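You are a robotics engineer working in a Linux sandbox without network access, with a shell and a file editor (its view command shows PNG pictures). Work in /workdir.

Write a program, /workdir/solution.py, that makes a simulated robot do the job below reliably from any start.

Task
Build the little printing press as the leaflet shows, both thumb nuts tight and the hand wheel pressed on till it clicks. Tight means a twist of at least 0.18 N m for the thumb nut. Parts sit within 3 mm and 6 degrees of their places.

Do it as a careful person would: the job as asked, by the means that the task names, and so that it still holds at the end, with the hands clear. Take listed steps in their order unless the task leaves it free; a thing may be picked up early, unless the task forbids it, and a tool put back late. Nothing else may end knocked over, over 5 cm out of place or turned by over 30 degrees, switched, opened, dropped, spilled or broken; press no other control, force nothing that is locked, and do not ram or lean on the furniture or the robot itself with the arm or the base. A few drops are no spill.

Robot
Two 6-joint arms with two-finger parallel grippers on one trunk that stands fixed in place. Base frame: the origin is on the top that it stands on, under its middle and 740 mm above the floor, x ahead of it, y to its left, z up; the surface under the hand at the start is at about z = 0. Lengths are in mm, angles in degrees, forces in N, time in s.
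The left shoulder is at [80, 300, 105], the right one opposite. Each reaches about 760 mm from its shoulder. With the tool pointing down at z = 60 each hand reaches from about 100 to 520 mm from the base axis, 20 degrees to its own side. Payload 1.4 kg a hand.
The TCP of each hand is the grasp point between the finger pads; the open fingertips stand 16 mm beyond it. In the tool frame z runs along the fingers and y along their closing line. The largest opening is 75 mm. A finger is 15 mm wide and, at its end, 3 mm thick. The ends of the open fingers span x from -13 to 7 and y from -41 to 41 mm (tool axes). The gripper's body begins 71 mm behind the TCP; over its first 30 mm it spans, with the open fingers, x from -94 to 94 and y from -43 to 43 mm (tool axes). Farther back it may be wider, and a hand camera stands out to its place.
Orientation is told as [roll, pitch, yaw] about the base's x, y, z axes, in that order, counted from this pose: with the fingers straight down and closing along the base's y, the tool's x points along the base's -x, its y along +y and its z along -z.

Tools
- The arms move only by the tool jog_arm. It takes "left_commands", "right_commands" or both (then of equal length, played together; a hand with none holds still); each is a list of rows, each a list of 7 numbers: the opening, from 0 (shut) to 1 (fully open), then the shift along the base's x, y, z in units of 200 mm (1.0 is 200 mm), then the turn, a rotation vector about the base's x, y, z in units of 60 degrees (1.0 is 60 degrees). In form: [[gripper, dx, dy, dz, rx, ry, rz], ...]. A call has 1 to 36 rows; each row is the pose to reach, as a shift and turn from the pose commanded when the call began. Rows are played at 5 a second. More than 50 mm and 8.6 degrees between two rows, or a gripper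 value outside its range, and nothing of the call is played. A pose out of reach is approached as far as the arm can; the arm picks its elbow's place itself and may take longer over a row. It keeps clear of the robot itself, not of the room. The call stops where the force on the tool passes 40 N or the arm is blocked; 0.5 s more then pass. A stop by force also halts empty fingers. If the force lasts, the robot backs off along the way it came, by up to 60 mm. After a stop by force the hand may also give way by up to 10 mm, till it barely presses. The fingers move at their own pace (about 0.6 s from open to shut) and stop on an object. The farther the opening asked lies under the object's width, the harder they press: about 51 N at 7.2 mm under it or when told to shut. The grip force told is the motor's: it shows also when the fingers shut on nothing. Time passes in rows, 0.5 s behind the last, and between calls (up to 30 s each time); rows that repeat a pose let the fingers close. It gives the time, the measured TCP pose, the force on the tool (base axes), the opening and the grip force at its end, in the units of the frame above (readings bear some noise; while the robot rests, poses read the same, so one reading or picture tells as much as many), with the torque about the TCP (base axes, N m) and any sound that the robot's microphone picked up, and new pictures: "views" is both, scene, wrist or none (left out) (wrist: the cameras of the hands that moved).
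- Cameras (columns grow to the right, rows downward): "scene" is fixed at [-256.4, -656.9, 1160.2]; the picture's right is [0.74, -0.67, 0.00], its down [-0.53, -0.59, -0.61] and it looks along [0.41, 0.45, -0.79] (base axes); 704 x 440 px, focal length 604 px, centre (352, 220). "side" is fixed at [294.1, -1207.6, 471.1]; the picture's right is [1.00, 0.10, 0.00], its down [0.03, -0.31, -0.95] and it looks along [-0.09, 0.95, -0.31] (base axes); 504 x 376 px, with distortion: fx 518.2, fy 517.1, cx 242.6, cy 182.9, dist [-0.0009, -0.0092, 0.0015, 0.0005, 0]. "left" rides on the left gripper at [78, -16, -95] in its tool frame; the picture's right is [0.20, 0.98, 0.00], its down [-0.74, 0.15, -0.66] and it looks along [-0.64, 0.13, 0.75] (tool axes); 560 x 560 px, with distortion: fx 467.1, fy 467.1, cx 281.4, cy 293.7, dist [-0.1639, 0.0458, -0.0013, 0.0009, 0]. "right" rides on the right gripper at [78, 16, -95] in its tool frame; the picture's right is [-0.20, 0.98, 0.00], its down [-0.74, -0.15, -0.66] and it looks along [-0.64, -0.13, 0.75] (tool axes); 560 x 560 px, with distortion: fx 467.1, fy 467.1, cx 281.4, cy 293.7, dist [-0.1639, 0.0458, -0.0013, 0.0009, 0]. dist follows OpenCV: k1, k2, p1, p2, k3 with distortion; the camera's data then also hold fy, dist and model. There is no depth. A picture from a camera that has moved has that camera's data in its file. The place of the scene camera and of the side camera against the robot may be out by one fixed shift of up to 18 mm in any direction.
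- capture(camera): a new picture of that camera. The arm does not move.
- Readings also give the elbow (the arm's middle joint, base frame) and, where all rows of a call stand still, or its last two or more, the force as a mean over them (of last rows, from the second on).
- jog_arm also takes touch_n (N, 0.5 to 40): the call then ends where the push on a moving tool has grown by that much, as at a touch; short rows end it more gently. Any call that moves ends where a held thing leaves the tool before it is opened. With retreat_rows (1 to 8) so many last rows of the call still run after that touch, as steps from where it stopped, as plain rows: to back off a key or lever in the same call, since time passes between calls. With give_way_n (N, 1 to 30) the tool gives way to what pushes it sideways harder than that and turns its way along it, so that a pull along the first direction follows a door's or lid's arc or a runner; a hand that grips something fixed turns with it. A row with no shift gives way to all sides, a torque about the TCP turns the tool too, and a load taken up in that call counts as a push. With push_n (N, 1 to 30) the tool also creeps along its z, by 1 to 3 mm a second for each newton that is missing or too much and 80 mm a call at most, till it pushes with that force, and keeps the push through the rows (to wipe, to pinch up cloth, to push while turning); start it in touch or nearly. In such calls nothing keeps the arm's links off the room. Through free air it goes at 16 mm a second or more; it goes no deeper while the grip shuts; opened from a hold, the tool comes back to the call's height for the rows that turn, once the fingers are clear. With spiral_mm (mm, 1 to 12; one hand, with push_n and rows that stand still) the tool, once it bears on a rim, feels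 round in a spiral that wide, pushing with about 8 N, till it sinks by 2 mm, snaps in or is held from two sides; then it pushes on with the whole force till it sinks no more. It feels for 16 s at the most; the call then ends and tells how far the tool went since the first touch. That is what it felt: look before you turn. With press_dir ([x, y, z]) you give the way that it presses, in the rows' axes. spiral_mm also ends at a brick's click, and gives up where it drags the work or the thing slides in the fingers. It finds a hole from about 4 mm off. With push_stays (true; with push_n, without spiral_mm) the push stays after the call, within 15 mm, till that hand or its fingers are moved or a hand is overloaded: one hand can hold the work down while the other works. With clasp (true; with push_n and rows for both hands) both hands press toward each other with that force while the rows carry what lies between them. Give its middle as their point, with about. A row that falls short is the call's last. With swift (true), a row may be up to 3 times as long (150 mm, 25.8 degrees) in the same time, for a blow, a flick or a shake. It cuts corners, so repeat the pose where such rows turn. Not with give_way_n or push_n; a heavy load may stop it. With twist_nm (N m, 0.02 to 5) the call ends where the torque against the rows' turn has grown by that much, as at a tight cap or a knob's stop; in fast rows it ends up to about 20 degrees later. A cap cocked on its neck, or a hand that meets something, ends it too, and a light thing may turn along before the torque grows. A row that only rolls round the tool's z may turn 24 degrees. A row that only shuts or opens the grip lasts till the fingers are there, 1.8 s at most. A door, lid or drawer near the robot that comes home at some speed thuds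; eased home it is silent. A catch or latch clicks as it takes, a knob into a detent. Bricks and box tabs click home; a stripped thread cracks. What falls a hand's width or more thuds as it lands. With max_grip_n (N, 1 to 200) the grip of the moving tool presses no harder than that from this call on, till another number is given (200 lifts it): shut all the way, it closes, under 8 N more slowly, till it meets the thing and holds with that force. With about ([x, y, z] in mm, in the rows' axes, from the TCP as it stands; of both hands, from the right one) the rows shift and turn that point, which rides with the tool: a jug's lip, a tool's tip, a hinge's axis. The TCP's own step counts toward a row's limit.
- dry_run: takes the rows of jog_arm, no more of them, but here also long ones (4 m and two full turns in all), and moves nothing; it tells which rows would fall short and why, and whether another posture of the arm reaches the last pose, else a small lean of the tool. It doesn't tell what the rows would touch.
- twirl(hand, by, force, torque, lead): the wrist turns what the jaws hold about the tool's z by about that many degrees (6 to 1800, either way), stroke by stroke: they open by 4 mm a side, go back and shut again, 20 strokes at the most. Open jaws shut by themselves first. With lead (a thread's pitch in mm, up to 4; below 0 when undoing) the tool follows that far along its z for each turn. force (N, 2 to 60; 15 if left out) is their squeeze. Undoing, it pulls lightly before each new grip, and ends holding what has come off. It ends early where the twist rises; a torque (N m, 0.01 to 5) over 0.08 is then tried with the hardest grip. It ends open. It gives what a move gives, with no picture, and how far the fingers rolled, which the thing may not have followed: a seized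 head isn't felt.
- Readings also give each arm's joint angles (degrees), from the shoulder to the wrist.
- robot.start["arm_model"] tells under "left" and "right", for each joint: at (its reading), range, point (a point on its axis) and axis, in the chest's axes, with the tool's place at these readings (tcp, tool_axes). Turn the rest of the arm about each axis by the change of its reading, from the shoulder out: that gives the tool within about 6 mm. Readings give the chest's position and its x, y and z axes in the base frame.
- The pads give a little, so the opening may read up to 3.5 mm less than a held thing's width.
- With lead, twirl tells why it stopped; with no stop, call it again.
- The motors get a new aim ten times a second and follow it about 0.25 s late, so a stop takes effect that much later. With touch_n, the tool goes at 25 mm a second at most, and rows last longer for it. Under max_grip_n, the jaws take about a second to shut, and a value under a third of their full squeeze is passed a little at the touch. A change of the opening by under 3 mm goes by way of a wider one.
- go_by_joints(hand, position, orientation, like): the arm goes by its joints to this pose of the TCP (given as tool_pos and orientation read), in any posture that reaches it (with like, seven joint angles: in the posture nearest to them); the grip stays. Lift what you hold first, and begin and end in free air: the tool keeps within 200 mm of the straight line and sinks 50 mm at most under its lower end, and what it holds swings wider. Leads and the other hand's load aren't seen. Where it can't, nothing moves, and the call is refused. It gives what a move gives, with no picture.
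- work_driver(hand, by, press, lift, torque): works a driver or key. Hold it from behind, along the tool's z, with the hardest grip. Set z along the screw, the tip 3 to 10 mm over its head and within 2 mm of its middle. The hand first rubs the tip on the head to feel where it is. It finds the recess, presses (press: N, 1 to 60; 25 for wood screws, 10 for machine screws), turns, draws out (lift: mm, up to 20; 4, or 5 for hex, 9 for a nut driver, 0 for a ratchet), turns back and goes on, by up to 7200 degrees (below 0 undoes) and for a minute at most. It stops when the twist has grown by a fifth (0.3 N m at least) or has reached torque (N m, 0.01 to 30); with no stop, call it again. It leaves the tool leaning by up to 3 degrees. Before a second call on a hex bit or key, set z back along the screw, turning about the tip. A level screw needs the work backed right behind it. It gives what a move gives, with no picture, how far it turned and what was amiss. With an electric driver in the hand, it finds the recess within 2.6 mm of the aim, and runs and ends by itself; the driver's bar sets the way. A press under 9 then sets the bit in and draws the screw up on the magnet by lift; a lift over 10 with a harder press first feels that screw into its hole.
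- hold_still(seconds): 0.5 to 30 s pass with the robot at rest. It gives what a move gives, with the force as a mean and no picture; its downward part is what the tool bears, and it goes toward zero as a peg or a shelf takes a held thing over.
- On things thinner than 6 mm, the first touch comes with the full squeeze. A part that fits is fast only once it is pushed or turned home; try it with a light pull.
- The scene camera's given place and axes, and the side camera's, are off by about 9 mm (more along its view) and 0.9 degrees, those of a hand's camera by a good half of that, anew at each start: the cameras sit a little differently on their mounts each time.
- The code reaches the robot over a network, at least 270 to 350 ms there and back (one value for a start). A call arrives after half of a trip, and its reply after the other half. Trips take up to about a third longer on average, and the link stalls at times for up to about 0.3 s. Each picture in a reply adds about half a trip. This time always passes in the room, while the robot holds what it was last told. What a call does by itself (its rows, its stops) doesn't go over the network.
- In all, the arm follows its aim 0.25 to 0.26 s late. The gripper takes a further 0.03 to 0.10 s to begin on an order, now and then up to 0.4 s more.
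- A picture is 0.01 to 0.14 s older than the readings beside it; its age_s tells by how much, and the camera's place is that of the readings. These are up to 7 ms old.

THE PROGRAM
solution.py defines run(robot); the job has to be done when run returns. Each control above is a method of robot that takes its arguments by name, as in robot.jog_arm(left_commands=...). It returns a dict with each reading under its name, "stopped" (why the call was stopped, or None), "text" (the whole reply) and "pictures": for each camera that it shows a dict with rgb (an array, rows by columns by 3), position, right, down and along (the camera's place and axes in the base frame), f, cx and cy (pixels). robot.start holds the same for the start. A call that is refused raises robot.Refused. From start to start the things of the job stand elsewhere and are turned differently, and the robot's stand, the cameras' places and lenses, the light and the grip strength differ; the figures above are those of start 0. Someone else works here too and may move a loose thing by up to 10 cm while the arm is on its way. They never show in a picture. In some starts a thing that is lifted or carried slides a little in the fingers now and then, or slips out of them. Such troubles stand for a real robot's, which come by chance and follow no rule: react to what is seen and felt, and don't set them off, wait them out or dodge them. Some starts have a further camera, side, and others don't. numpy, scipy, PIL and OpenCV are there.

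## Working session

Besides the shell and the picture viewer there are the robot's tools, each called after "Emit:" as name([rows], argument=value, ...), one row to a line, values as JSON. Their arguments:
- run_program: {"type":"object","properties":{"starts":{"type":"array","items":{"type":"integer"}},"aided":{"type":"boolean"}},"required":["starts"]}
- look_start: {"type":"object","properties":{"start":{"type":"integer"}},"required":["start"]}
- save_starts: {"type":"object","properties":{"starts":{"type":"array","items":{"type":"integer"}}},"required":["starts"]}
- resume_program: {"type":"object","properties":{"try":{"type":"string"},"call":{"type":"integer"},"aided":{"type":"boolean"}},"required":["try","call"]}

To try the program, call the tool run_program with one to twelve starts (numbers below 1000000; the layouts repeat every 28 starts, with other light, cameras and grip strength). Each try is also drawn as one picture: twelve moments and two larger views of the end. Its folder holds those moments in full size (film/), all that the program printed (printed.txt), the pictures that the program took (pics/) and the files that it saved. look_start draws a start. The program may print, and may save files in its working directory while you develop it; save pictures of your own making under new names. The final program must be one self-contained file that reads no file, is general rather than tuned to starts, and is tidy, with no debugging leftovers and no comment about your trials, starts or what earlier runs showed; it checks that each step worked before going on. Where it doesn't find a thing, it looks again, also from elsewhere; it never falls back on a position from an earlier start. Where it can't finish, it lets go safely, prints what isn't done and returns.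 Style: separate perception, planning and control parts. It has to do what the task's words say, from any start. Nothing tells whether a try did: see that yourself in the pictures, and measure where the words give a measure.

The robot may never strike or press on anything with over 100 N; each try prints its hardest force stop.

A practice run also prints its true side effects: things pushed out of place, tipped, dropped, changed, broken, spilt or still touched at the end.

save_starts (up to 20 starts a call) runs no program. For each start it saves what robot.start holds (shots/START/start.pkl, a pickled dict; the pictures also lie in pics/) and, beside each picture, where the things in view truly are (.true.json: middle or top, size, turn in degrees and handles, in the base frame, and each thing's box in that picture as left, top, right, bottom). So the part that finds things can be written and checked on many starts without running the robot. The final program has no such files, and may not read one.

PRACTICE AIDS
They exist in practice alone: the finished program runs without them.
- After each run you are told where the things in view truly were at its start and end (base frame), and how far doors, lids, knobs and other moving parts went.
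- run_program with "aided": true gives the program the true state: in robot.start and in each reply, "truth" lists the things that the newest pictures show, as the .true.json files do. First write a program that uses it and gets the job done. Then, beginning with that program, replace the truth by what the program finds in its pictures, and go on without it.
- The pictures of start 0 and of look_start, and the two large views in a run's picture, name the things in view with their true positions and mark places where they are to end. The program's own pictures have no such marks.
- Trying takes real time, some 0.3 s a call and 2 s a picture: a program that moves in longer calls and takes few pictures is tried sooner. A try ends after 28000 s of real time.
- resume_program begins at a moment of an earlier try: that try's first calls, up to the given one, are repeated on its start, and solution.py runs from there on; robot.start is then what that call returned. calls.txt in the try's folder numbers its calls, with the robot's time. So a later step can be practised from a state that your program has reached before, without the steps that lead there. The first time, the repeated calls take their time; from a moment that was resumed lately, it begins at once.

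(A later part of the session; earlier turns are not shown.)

```bash
cd /workdir; ls; wc -l src/*.py; cat build.py; cat tmp/full.py
```

```text
build.py
pics
runs
shots
solution.py
src
start0
tmp
   113 src/p00_geometry.py
    84 src/p10_kinematics.py
   112 src/p15_shapes.py
   240 src/p16_parts.py
   204 src/p20_camera.py
   164 src/p30_calibration.py
   118 src/p40_fitting.py
    92 src/p50_scene.py
   357 src/p55_finding.py
   256 src/p60_clearance.py
    61 src/p62_survey.py
   362 src/p65_grasps.py
    29 src/p67_strokes.py
   219 src/p70_arm.py
   183 src/p80_eyes.py
   423 src/p85_hands.py
   173 src/p90_builder.py
  3190 total
Ctx6: Builder/Hands rewritten; tmp/full.py = instrumented full run (solution.py: full(robot[,(run,ck)])), tmp/mock1.py N smoke test.
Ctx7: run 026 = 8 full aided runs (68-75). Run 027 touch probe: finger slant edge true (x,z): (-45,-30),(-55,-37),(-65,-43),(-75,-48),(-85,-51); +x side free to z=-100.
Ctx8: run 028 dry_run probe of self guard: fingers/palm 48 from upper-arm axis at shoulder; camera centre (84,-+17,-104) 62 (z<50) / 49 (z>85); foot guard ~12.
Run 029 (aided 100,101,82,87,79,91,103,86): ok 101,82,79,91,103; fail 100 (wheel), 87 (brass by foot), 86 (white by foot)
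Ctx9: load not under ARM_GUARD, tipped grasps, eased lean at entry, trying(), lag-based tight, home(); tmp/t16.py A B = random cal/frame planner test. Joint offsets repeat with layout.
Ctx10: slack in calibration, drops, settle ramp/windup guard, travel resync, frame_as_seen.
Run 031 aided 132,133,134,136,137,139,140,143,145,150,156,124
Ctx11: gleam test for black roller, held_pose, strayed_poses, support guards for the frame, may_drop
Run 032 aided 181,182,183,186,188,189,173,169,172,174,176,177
import glob,sys
parts=[open(f).read().strip('\n') for f in sorted(glob.glob('/workdir/src/p*.py'))]
txt='\n\n\n'.join(parts)+'\n'
open('/workdir/tmp/lib.py','w').write(txt)
if len(sys.argv)>1: open('/workdir/solution.py','w').write(txt)
"""Instrumented full run."""
from dev import *
import dev,resource,noway
def frame_table(tr):
    T=truth_things(tr); f=[t for t in T if t.kind is FRAME]
    if not f: return 'no frame in truth'
    out=[]
    for t,raw in zip(T,[t for t in tr if t['name'] in NAMES]):
        if t.kind is FRAME: continue
        l=inverse(f[0].pose)@t.pose
        if t.kind is BLACK: l=l@shift(10)@shift(-10)
        mid=apply(inverse(f[0].pose),raw['centre'])
        s=min(t.kind.seats,key=lambda s:np.linalg.norm(mid-apply(s,t.kind.middle))); d=mid-apply(s,t.kind.middle)
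        yaw=0 if t.kind is NUT else wrap(heading(l),180)
        out.append('%s%s/%.0f/%s'%(t.kind.name[:5],d.round(1).tolist(),yaw,raw.get('tilt')) if np.linalg.norm(d)<40 else t.kind.name[:5]+':loose')
    return ' '.join(out).replace(', ',',')
def instrument():
    noway.hook(say)
    ts=Builder.take_stock
    def take_stock(b):
        if b.scene.things: return
        ts(b); R=dev.R; b.done=[]
        if R.truth:
            b.W=truth_to_world(b.arms[0].calibration,R.start); tr=pickle.load(open('/workdir/tmp/T.pkl','rb'))[int(os.getcwd().split('start')[-1])%28]
            say('STOCK',' '.join('%s%s'%(t.kind.name[:5],err(b,t,tr) if t.lying else 'MISSING') for t in b.scene.things))
        checkpoint(b,'stock')
    Builder.take_stock=take_stock
    bi=Builder.build_in
    def build_in(b,th):
        if th in b.done: return
        name=th.kind.name.split()[0]+str(sum(t.kind is th.kind for t in b.done)); say('BEGIN',name)
        bi(b,th); b.done.append(th)
        say('DONE',name,dev.R.truth and seat_err(b,th),'rss',resource.getrusage(0).ru_maxrss//1024); checkpoint(b,name)
    Builder.build_in=build_in
    lk=Workplace.look
    def look(b,arm):
        if len(keep)>8: flush()
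        p=lk(b,arm); p_last[0]=p.num; return p
    Workplace.look=look
    lib.note=lambda *a: say(' p%d'%p_last[0],*[round(x,2) if isinstance(x,float) else x.round(1) if isinstance(x,np.ndarray) else x for x in a])
p_last=[0]
def full(robot,resume=None):
    R=begin(robot); instrument()
    try:
        b=restore(*resume) if resume else Builder(R)
        b.build()
    except Exception: say('CRASH',traceback.format_exc())
    try:
        R.capture(camera='scene'); say('END',R.truth and frame_table(R.truth))
    except Exception: say('CRASH',traceback.format_exc())
    finish()
```

```bash
cd /workdir; cat src/p90_builder.py
```

```text
# =============================================================================
# CONTROL: the steps of the leaflet
# =============================================================================

ATTEMPTS = 8
TOLERANCE = 3.0         # mm


class Builder(Hands):

    def free_seats(self, thing):
        filled = [(t.kind, t.seat) for t in self.scene.built() if t is not thing]
        return [SeatTable(thing.kind, seat, filled) for seat in thing.kind.seats
                if not any(kind is thing.kind and np.array_equal(seat, taken) for kind, taken in filled)]

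    def convey(self, thing, tables):
        """Takes a part, changing hands or grasps as needed, until it is held fit for a seat; with none, puts it aside."""
        next_arm, moved = None, [thing]
        for _ in range(12):
            if thing.seat is None and not any(arm.load for arm in self.arms):
                self.locate(thing, next_arm)
            transfer = Transfer(self.arms, self.scene, thing, tables, self.failures)
            chain = transfer.plan()
            note("plan", chain and [describe(h) for h in chain])
            if chain is None:
                hindering = [thing] if transfer.holder else [t for t in self.scene.neighbours(thing) if t not in moved]
                if not (tables and hindering):
                    break
                moved += hindering[:1]
                self.convey(hindering[0], [])
            elif not transfer.holder:
                with self.trying(chain[0]):
                    self.take(thing, chain[0], transfer.approach(chain[0])[0])
            elif chain[0].table:
                return chain[0]
            else:
                with self.trying(chain[0]):
                    self.leave(chain[0])
                if len(chain) == 1:
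                    return None
                next_arm = chain[1].arm
        raise Setback(f"the hands find no way to move the {thing.kind.name}")

    def empty_hands(self, but=None):
        self.note_losses()
        for arm in self.arms:
            if arm.load and arm.load.thing is not but:
                self.convey(arm.load.thing, [])

    def clear_around_press(self):
        """Puts aside the parts that the growing press would shut in."""
        for thing in self.scene.neighbours(self.scene.frame):
            later = copy(self.scene)
            later.fixtures = self.scene.fixtures + finished_press(self.scene)
            if thing.kind is not BED and not Transfer(self.arms, later, thing, []).taking():
                with suppress(Setback):
                    self.convey(thing, [])

    def sits(self, thing):
        """Looks whether a part is in its seat. One that is not to be seen there is sought elsewhere."""
        kind, fit = thing.kind, self.examine(thing, seated_pose)
        if fit is None:
            return True     # no camera can show it, so what was felt in fitting it has to do
        if fit.score < WELL_SEEN:
            self.scene.place(thing, self.seek(kind, thing.middle))
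            thing.seat = None
            return False
        self.scene.place(thing, fit.pose)
        offset, angle = self.scene.misfit(thing)
        note("sits", offset, angle)
        return bool((np.r_[np.abs(offset[:2]), offset[2], angle] < kind.leeway).all())

    def lies_true(self, thing, distance):
        offset, angle = self.scene.misfit(thing)
        return np.linalg.norm(offset[:2]) < distance and angle < 1.8 * distance

    def nudge(self, thing, move):
        """Grips a part where it is, makes a move with that arm and lets go; False if no hand can grip it."""
        transfer = Transfer(self.arms, self.scene, thing, [], self.failures)
        handling = transfer.taking()
        note("nudge", handling and describe(handling))
        if handling is None:
            return False
        opening = transfer.approach(handling)[0]
        with suppress(Setback), self.trying(handling):
            self.grip(thing, handling, opening)
            try:
                move(handling.arm)
            finally:
                self.let_go(handling.arm, opening)
        return True

    def centre(self, thing):
        """Slides a part that lies loose in the press until it is seen well within the tolerance."""
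        for _ in range(4):
            if self.lies_true(thing, TOLERANCE / 2) or not self.nudge(thing, self.slide_home):
                return
            self.look_over(thing, fitter=seated_pose)

    def stands_proud(self, thing):
        """Whether a part that slides down the frame has got into its guides but not to their end."""
        if thing.seat is None or not thing.kind.guided or thing.kind in (NUT, WHEEL):
            return False
        offset, angle = self.scene.misfit(thing)
        return angle < 20 and thing.kind.leeway[2] < offset[2] < thing.kind.close_fit - thing.kind.sink

    def review(self):
        """Sees to the parts that lie loose in the press, as later steps may have moved them."""
        for thing in sorted((t for t in self.scene.built() if t.kind.slides), key=lambda t: t.seat[2, 3]):
            self.look_over(thing, fitter=seated_pose)
            note("review", thing.kind.name, *self.scene.misfit(thing))
            self.centre(thing)

    def put_in(self, thing):
        handling = self.convey(thing, self.free_seats(thing))
        with self.trying(handling):
            Fitting(self, handling).carry_out()
            if not (self.sits(thing) or self.stands_proud(thing) and self.nudge(thing, self.push_home) and self.sits(thing)):
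                raise Setback(f"the {thing.kind.name} is not in its place")

    def attempt(self, thing):
        if thing.seat is None or not self.sits(thing):
            self.put_in(thing)
        if thing.kind.slides:
            self.centre(thing)
        if thing.kind is NUT:
            self.tighten(thing)
            if not self.sits(thing) or self.scene.misfit(thing)[0][2] > TOLERANCE - 0.5:
                raise Setback("the thumb nut is not down on the bridge")
        if thing.kind is WHEEL and not any(arm.clicked for arm in self.arms):
            raise Setback("the hand wheel has not clicked")

    def build_in(self, thing):
        """One part's step of the leaflet, tried anew after each setback."""
        for count in range(ATTEMPTS):
            try:
                self.empty_hands(but=thing)
                if count:
                    self.locate(self.scene.frame, fitter=standing_pose)
                return self.attempt(thing)
            except Setback as setback:
                print(f"Setback with the {thing.kind.name}: {setback}.")
        raise Setback(f"the {thing.kind.name} could not be built in")

    def build(self):
        """Goes through the leaflet's steps in their order, and ends with the hands empty and clear."""
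        undone = STOCK[1:]
        try:
            self.take_stock()
            for kind in dict.fromkeys(undone):
                if kind is BED:
                    self.clear_around_press()
                if kind is BRIDGE:
                    self.review()
                for thing in [t for t in self.scene.things if t.kind is kind]:
                    self.build_in(thing)
                    undone.remove(kind)
            self.review()
            undone = [t.kind for t in self.scene.built() if t.kind.slides and not self.lies_true(t, TOLERANCE)]
            if undone:
                raise Setback("not all parts lie in their places")
            print("The press is built.")
        except Setback as setback:
            print(f"Stopped, as {setback}. Not done: {', '.join(kind.name for kind in undone)}.")
        with suppress(Setback):
            self.empty_hands()
        for arm in self.arms:
            with suppress(Setback):
                self.park(arm)


def run(robot):
    Builder(robot).build()
```

```bash
cd /workdir; cat src/p85_hands.py
```

```text
# =============================================================================
# CONTROL: taking, leaving and fitting parts
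# =============================================================================

TAP_FORCE = 2.2         # N
SEATING_FORCE = 2.5     # N
RUN_UP = 6.0
MOST_TAPS = 20
MOST_PRESS = 14.0       # N
TRIAL_PULL = 26.0       # how far the soft arm draws at a part to find out whether it is fast
NUT_TURNS = 6.0
SEATED = 0.18           # N m: the twist that shows a nut to have reached the bridge
TIGHT = 0.35            # N m: the twist that it is drawn to, well above the 0.18 asked for
TIGHT_LAG = 3.2         # degrees by which the soft wrist falls behind under that twist


def note(*words):
    pass


class Search:
    """Where to try next for an opening that was missed; each miss makes the places around it less likely."""

    def __init__(self, way_out, centre=0.0, doubt=1.2, window=0.6):
        steps = np.arange(-3.6, 3.61, 0.18)
        offsets = np.array(list(itertools.product(steps, steps))) @ swing(Z, way_out)[:, :2].T
        self.places, self.window = centre + offsets, window
        self.chance = (1 + (offsets ** 2).sum(1) / doubt ** 2) ** -1.5

    def hits(self, aims):
        return np.exp(-(np.linalg.norm(self.places - aims[..., None, :], axis=-1) / self.window) ** 3)

    def next(self):
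        return self.places[np.argmax(self.hits(self.places) @ self.chance)]

    def missed(self, aim):
        self.chance *= 1 - 0.85 * self.hits(aim)


class Hands(Workplace):
    """Single handlings of parts. Each is checked; a failed one ends in free air and raises Setback."""

    def __init__(self, robot):
        super().__init__(robot)
        self.failures = []

    @contextmanager
    def trying(self, handling):
        """Notes the tool's pose in a handling that ends in a setback, so that others are preferred from then on."""
        try:
            yield
        except Setback:
            self.failures.append(handling.tool)
            raise

    def as_read(self, arm, picture, t):
        """A pose seen in a picture that was just taken, as the arm's readings have it."""
        return arm.tool @ inverse(picture.tool) @ t

    def sight_frame(self, arm, picture):
        fit = frame_as_seen(self.scene, picture)
        note("frame", fit.score, fit.support, difference(self.scene.frame.pose, fit.pose) / RADIANS)
        if fit.support > ENOUGH_OF_FRAME and fit.score < 0.3:
            raise Setback("the frame is no longer where it was")
        return self.as_read(arm, picture, fit.pose)

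    def see_load(self, arm, picture):
        """Measures how the held part sits in the fingers; one that cannot be made out counts as held askew."""
        load = arm.load
        kind, expected = load.thing.kind, picture.tool @ load.anchor
        if not arm.holding:
            raise Setback(f"the {kind.name} has slipped out of the fingers")
        if load.grasp.skew:
            return
        fit = held_pose(kind, expected, picture)
        note("in hand", fit.score, fit.support, difference(load.pose, inverse(picture.tool) @ fit.pose) / RADIANS, arm.opening)
        if abs(arm.opening - load.grasp.width + 1) > 4.5 or (fit.support > 30 and fit.score < 0.3):
            load.grasp = replace(load.grasp, skew=True)
        else:
            load.pose = inverse(picture.tool) @ kind.nearest(fit.pose, expected)
            distance, angle = gap(load.pose @ pose(kind.middle), load.anchor @ pose(kind.middle))
            load.anchor = load.pose if distance > 2.5 or angle > 4 else load.anchor

    def close_on(self, arm, tool, grasp):
        for back, tolerance in ((18, 1.5), (0, 1.0)):
            arm.line(tool @ shift(z=-back))
            arm.settle(tolerance)
            if gap(arm.tool, arm.aim)[0] > 4:
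                raise Setback("the fingers have met something on their way")
        arm.set_opening(0)
        note("closed", arm.opening, grasp.width, difference(tool, arm.tool) / RADIANS)
        if abs(arm.opening - grasp.width + 1) > (15 if grasp.skew else 4.5):
            raise Setback("the fingers did not close on the part")

    def grip(self, thing, handling, opening):
        """Comes to a part, looks at it once more and closes the fingers on it."""
        arm, kind, grasp = handling.arm, thing.kind, handling.grasp
        arm.set_opening(opening)
        self.go(arm, within_reach(arm, handling.tool @ shift(z=-BACK_OFF)))
        picture = self.look(arm)
        fit = fit_shape(kind.shape, thing.pose, [picture], belief((1.2, 1.2, 0.4, 0.7, 0.7, 2)))
        note("pregrasp", fit.score, fit.support, difference(thing.pose, fit.pose) / RADIANS)
        if fit.support > 30 and fit.score < 0.35:
            raise Setback(f"the {kind.name} is no longer where it was")
        correction = self.as_read(arm, picture, kind.nearest(fit.pose, thing.pose)) @ inverse(thing.pose)
        try:
            self.close_on(arm, correction @ handling.tool, grasp)
        except Setback:
            self.let_go(arm, opening)
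            raise
        arm.load, thing.lying = Load(thing, grasp, inverse(grasp.tool), inverse(grasp.tool)), False

    def take(self, thing, handling, opening):
        """Grips a part and draws it clear of the ground, or out of the frame."""
        arm, kind = handling.arm, thing.kind
        self.grip(thing, handling, opening)
        if thing.seat is None:
            arm.draw(45 * Z)
        elif not self.pull_out(arm, kind.entry + HOVER):
            self.let_go(arm, opening)
            raise Setback(f"the {kind.name} is stuck")
        thing.seat = None
        arm.settle(4)
        self.see_load(arm, self.look(arm))

    def slide_home(self, arm):
        """Slides a gripped flat part that lies a little off its seat to where it belongs, without lifting it."""
        kind, home, slack = arm.load.thing.kind, self.scene.home(arm.load.thing), arm.bias
        for _ in range(4):
            picture = self.look(arm)
            self.see_load(arm, picture)
            now = arm.tool @ arm.load.pose
            goal = kind.nearest(self.sight_frame(arm, picture) @ home, now)
            (start, end), angle = (apply(t, kind.middle)[:2] for t in (now, goal)), heading(goal @ inverse(now))
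            note("slide", end - start, angle)
            if np.linalg.norm(end - start) < 0.7 and abs(angle) < 1.5:
                break
            arm.line(shift(*end) @ turn(Z, angle) @ shift(*-start) @ arm.tool, speed=0.1)
            arm.settle(0.5, apply(arm.load.pose, kind.middle))
        arm.bias = slack

    def push_home(self, arm):
        """Presses down a gripped part that has stopped short of its seat."""
        thing = arm.load.thing
        down = shift(z=-self.scene.misfit(thing)[0][2]) @ arm.tool
        arm.press(down, apply(arm.load.pose, thing.kind.middle), -2 * SEATING_FORCE * Z)

    def pull_out(self, arm, distance):
        """Draws the held part out of the frame the way it went in; False if it is fast."""
        out, start = self.scene.frame.pose[:3, :3] @ arm.load.thing.kind.way_out, arm.tool
        arm.draw(TRIAL_PULL * out)
        note("pull", (arm.aim - arm.tool)[:3, 3] @ out)
        if (arm.aim - arm.tool)[:3, 3] @ out > TRIAL_PULL / 2:
            arm.line(start)
            return False
        arm.draw(max(distance - TRIAL_PULL, 0) * out + APPROACH * Z)
        return True

    def let_go(self, arm, opening, way=None):
        """Opens the fingers and draws them back, along the tool unless a way is given."""
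        if arm.load:
            arm.load.thing.pose, arm.load.thing.lying = arm.tool @ arm.load.pose, True
        arm.load = None
        arm.line(arm.tool)
        arm.set_opening(opening)
        arm.rest, arm.bias = arm.sent, np.zeros(6)
        arm.draw(-BACK_OFF * arm.tool[:3, 2] if way is None else way)

    def leave(self, handling):
        """Sets the held part down at a free place."""
        arm, load = handling.arm, handling.arm.load
        self.go(arm, within_reach(arm, shift(z=BACK_OFF) @ handling.tool))
        self.see_load(arm, self.look(arm))
        tool = handling.part @ inverse(load.pose)
        tool = shift(z=max(0.0, self.scene.ground(tool[:3, 3]) + 0.5 - lowest_point(tool, arm.opening))) @ tool
        arm.line(shift(z=5) @ tool)
        arm.settle(1.5)
        arm.line(shift(z=-2) @ tool, speed=0.1)
        self.let_go(arm, min(load.grasp.width + 14, MAX_OPENING))

    def note_losses(self):
        """Finds out whether the hands still hold their parts; a lost one is to be sought under the hand."""
        for arm in self.arms:
            if arm.load:
                arm.set_opening(0)
                if not arm.holding:
                    thing = arm.load.thing
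                    thing.pose, thing.seat = shift(*arm.tool[:2, 3], BOARD_TOP) @ thing.kind.standing(Z), None
                    arm.load = None

    def tighten(self, nut):
        """Runs a nut down its stud and draws it tight."""
        seat = self.scene.frame.pose @ nut.seat
        strokes = plan_strokes([Room(arm, self.scene, [nut], arm.other.parking) for arm in self.arms], seat)
        if strokes is None:
            raise Setback("neither arm can turn the thumb nut")
        arm = strokes.arm
        note("strokes", arm.hand, strokes.angle, angle_between(strokes.tool[:3, 2], -Z))
        arm.set_opening(TURNING_OPENING)
        self.go(arm, within_reach(arm, shift(z=35) @ seat @ strokes.tool))
        axis = self.sight_frame(arm, self.look(arm)) @ nut.seat
        turning = Turning(arm, axis, shift(z=1) @ axis @ strokes.tool, strokes.angle)
        try:
            arm.line(turning.tool)
            arm.settle()
            arm.set_opening(0)
            turning.tighten(self.scene.misfit(nut)[0][2])
        finally:
            self.let_go(arm, TURNING_OPENING, 30 * Z)


class Fitting:
    """Brings a held part to its seat, steering by the frame as the hand's own camera sees it."""

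    def __init__(self, hands, handling):
        self.hands, self.arm, self.load, self.table = hands, handling.arm, handling.arm.load, handling.table
        self.kind, self.frame = self.load.thing.kind, hands.scene.frame.pose
        self.seat = inverse(self.frame) @ handling.part

    @property
    def pivot(self):
        return apply(self.load.pose, self.kind.nose)

    @property
    def out(self):
        return self.frame[:3, :3] @ self.kind.way_out

    @property
    def grasp_at_seat(self):
        return self.seat @ inverse(self.load.pose), self.load.grasp.width

    def tool_at(self, height, aside=0.0):
        tool = self.frame @ pose(height * self.kind.way_out + aside) @ self.seat @ inverse(self.load.pose)
        return eased(self.arm, tool, self.pivot, np.arange(0, MOST_LEAN + 2, 0.5))

    def position(self):
        """The part's distance from its seat, and its offset across the way there."""
        part = inverse(self.frame) @ self.arm.tool @ self.load.pose
        offset = apply(part, self.kind.nose) - apply(self.seat, self.kind.nose)
        height = float(offset @ self.kind.way_out)
        return height, offset - height * self.kind.way_out

    @property
    def may_drop(self):
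        """Whether the part is so far in that it finds its seat by itself."""
        (height, offset), kind = self.position(), self.kind
        return kind not in (NUT, WHEEL) and height < min(kind.drop, kind.entry - kind.sink) and np.linalg.norm(offset) < 3

    def hover(self, height, aside=0.0, tolerance=1.0):
        self.arm.line(self.tool_at(height, aside))
        self.arm.settle(tolerance, self.pivot)

    def sight(self):
        picture = self.hands.look(self.arm)
        self.hands.see_load(self.arm, picture)
        if self.load.grasp.skew or np.isinf(self.table.cost(*self.grasp_at_seat, held=True)):
            raise Setback(f"the {self.kind.name} has slid too far in the fingers")
        self.frame = self.hands.sight_frame(self.arm, picture)

    def tap(self, aside, level):
        """Presses the part lightly against the opening; returns its position then."""
        arm, kind = self.arm, self.kind
        ready = self.tool_at(level + (5 if kind is WHEEL else 3), aside)
        arm.line(pose(RUN_UP * self.out) @ ready, ready)
        arm.settle(0.8, self.pivot, RUN_UP * self.out)
        softness = arm.compliance(self.pivot, self.out)
        arm.press(self.tool_at(level - 3, aside), self.pivot, -(TAP_FORCE + (kind.sink - 3) / softness) * self.out)
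        note("tap", aside, round(softness, 1), round(self.position()[0] - level, 1), self.position()[1])
        return self.position()

    def enter(self):
        """Taps around the expected place until the part sinks into its close fit.

        A nut sinks so little that the stud's top is felt first, from both sides; it may slip on even then.
        """
        search, level, drift = Search(self.kind.way_out), self.kind.close_fit, np.zeros(3)
        if self.kind is NUT:
            (low, place), (level, other) = sorted((self.tap(3 * s * X, level) for s in BOTH), key=lambda tap: tap[0])
            if level < self.kind.close_fit - self.kind.sink and np.linalg.norm(place - other) < 2:
                return place
            search = Search(Z, place) if low < level - self.kind.sink else search
        for count in range(1, MOST_TAPS + 1):
            aim = search.next()
            height, offset = self.tap(aim - drift, level)
            if np.linalg.norm(offset) > 10:
                break
            if height < level - self.kind.sink:
                return offset
            search.missed(offset)
            drift = np.clip(drift + 0.3 * (offset - aim), -2.5, 2.5)
            if count % 4 == 0:
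                self.hover(self.kind.close_fit + HOVER)
                self.sight()
        raise Setback(f"the {self.kind.name} does not go in")

    def lower(self, aside):
        """Goes down to the seat, or as near as the hand can; an unguided part is set right on the way."""
        height = min(self.table.release(*self.grasp_at_seat)[0], self.kind.drop + SPARE_DROP)
        if self.kind.guided:
            force = SEATING_FORCE * (height == 0)
            self.arm.press(self.tool_at(height or -1.5, aside), self.pivot, -force * self.out, 0.15)
            return
        self.hover(height + HOVER)
        self.sight()
        aside = np.zeros(3)
        for _ in range(3):
            self.hover(height or 3, aside, 0.6)
            if height == 0:
                self.arm.line(self.tool_at(-2, aside), speed=0.1)
            note("set", aside, *self.position())
            reached, offset = self.position()
            if np.linalg.norm(offset) < 0.8 or reached > height + 4:
                break
            aside = np.clip(aside - 0.6 * offset, -2.5, 2.5)

    def start_thread(self, aside):
        axis = pose(apply(self.arm.tool, self.pivot))
        Turning(self.arm, axis, self.arm.tool, FIRST_STROKE).turn(FIRST_STROKE, 3, SEATED, 5)

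    def press_on(self, aside):
        """Presses harder and harder until the part clicks."""
        arm, force = self.arm, 0.0
        arm.line(self.tool_at(0, aside), speed=0.1)
        home, push = arm.rest, arm.push(self.pivot, -self.out)
        while not arm.clicked and force < MOST_PRESS:
            arm.follow([home + push * f for f in force + np.arange(0.5, 2.1, 0.5)])
            force += 2
            note("press", force, *self.position(), arm.heard)
        arm.follow([home + push * f for f in np.arange(force, -0.1, -1.0)])
        if not arm.clicked:
            raise Setback(f"the {self.kind.name} does not click")

    def back_out(self):
        """Takes the part back into free air; False if it is fast."""
        short = self.kind.entry + HOVER - self.position()[0]
        if short > HOVER + 1:
            return self.hands.pull_out(self.arm, short)
        self.arm.draw(max(short, 0) * self.out + APPROACH * Z)
        return True

    def release(self):
        height, thing = self.position()[0], self.load.thing
        note("release", *self.position())
        way = None if self.kind is WHEEL else (self.kind.entry + 20 - height) * self.out
        self.hands.let_go(self.arm, self.table.widest(*self.grasp_at_seat), way)
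        thing.pose, thing.seat = self.hands.scene.frame.pose @ self.seat, self.table.seat

    def carry_out(self):
        """Fits the part and lets it go. After a setback it is drawn out again, unless it is in, fast or gone."""
        arm, kind = self.arm, self.kind
        self.hands.go(arm, within_reach(arm, shift(z=APPROACH) @ self.tool_at(kind.entry + HOVER)))
        self.sight()
        arm.heard.clear()
        try:
            for height in sorted({kind.entry, kind.close_fit or kind.entry}, reverse=True):
                self.hover(height + HOVER)
                self.sight()
            aside = self.enter() if kind.close_fit else np.zeros(3)
            {NUT: self.start_thread, WHEEL: self.press_on}.get(kind, self.lower)(aside)
        except Setback:
            arm.set_opening(0)
            if arm.holding and not (arm.clicked or self.may_drop) and self.back_out():
                raise
        self.release()


class Turning:
    """Turns a nut on its stud with strokes about the stud's axis, along which the tool need not lie."""

    def __init__(self, arm, axis, tool, stroke):
        self.arm, self.axis, self.tool, self.stroke = arm, axis, tool, stroke
        self.turned, self.lower = 0.0, 0.0

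    @property
    def angle(self):
        return wrap(-heading(self.arm.tool @ inverse(self.tool)) - self.stroke / 2) + self.stroke / 2

    def postures(self, end, degrees_per_row, press=0.0):
        start = self.angle
        pace = np.convolve(np.ones(int(abs(end - start) / degrees_per_row) + 1), [1, 1])
        angles = start + (end - start) * np.cumsum(pace) / pace.sum()
        tools = [shift(z=-press - self.lower) @ clockwise(self.axis, a) @ self.tool for a in angles]
        return [within_limits(self.arm.calibration.joints(t), 0.3) for t in tools]

    def turn(self, most, degrees_per_row, torque, press=0.0):
        """Turns on within the stroke; False if the torque was reached."""
        start, end = self.angle, min(self.angle + most, self.stroke)
        free = self.arm.follow(self.postures(end, degrees_per_row, press), twist_nm=torque) and self.angle > end - TIGHT_LAG
        self.turned += self.angle - start
        note("turn", self.turned, torque, free, (apply(self.arm.tool @ inverse(self.tool), self.axis[:3, 3]) - self.axis[:3, 3]).round(1))
        return free

    def grip_anew(self):
        """Opens, goes back to where a stroke begins and shuts; learns how far friction leaves the hand too high."""
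        here, back = self.postures(self.angle, 1)[-1:], self.postures(0, 7.8)
        wide = TURNING_OPENING / MAX_OPENING
        self.arm.follow(here * 2 + back + back[-1:] * 4, [0.0] + [wide] * (len(back) + 3) + [0.0] * 2)
        self.lower = float(np.clip(self.lower + 0.6 * (self.arm.tool[2, 3] - self.tool[2, 3]), -5, 7))

    def tighten(self, height):
        """Runs the nut down from a height, then turns slowly until it resists in two grips, one after the other."""
        creep, stops, left = 0.0, 0, 360 * height
        while stops < 2:
            if self.angle > self.stroke - 8:
                self.grip_anew()
            if abs(self.arm.opening - NUT.grips[0].width + 1) > 3.5:
                raise Setback("the thumb nut is not between the fingers")
            if self.turned > left + 720:
                raise Setback("the thumb nut does not get tight")
            before = self.turned
            if creep <= 0:
                near = self.turned + self.stroke > left - 360
                creep, stops = (0.0 if self.turn(360, 5.0 if near else 7.5, SEATED, 2.0) else 60.0), 0
            elif self.turn(20, 1.2, TIGHT):
                creep -= max(self.turned - before, 1.0)
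            else:
                creep, stops = 40.0, stops + 1
                if stops < 2:
                    self.grip_anew()


def describe(h):
    return None
```

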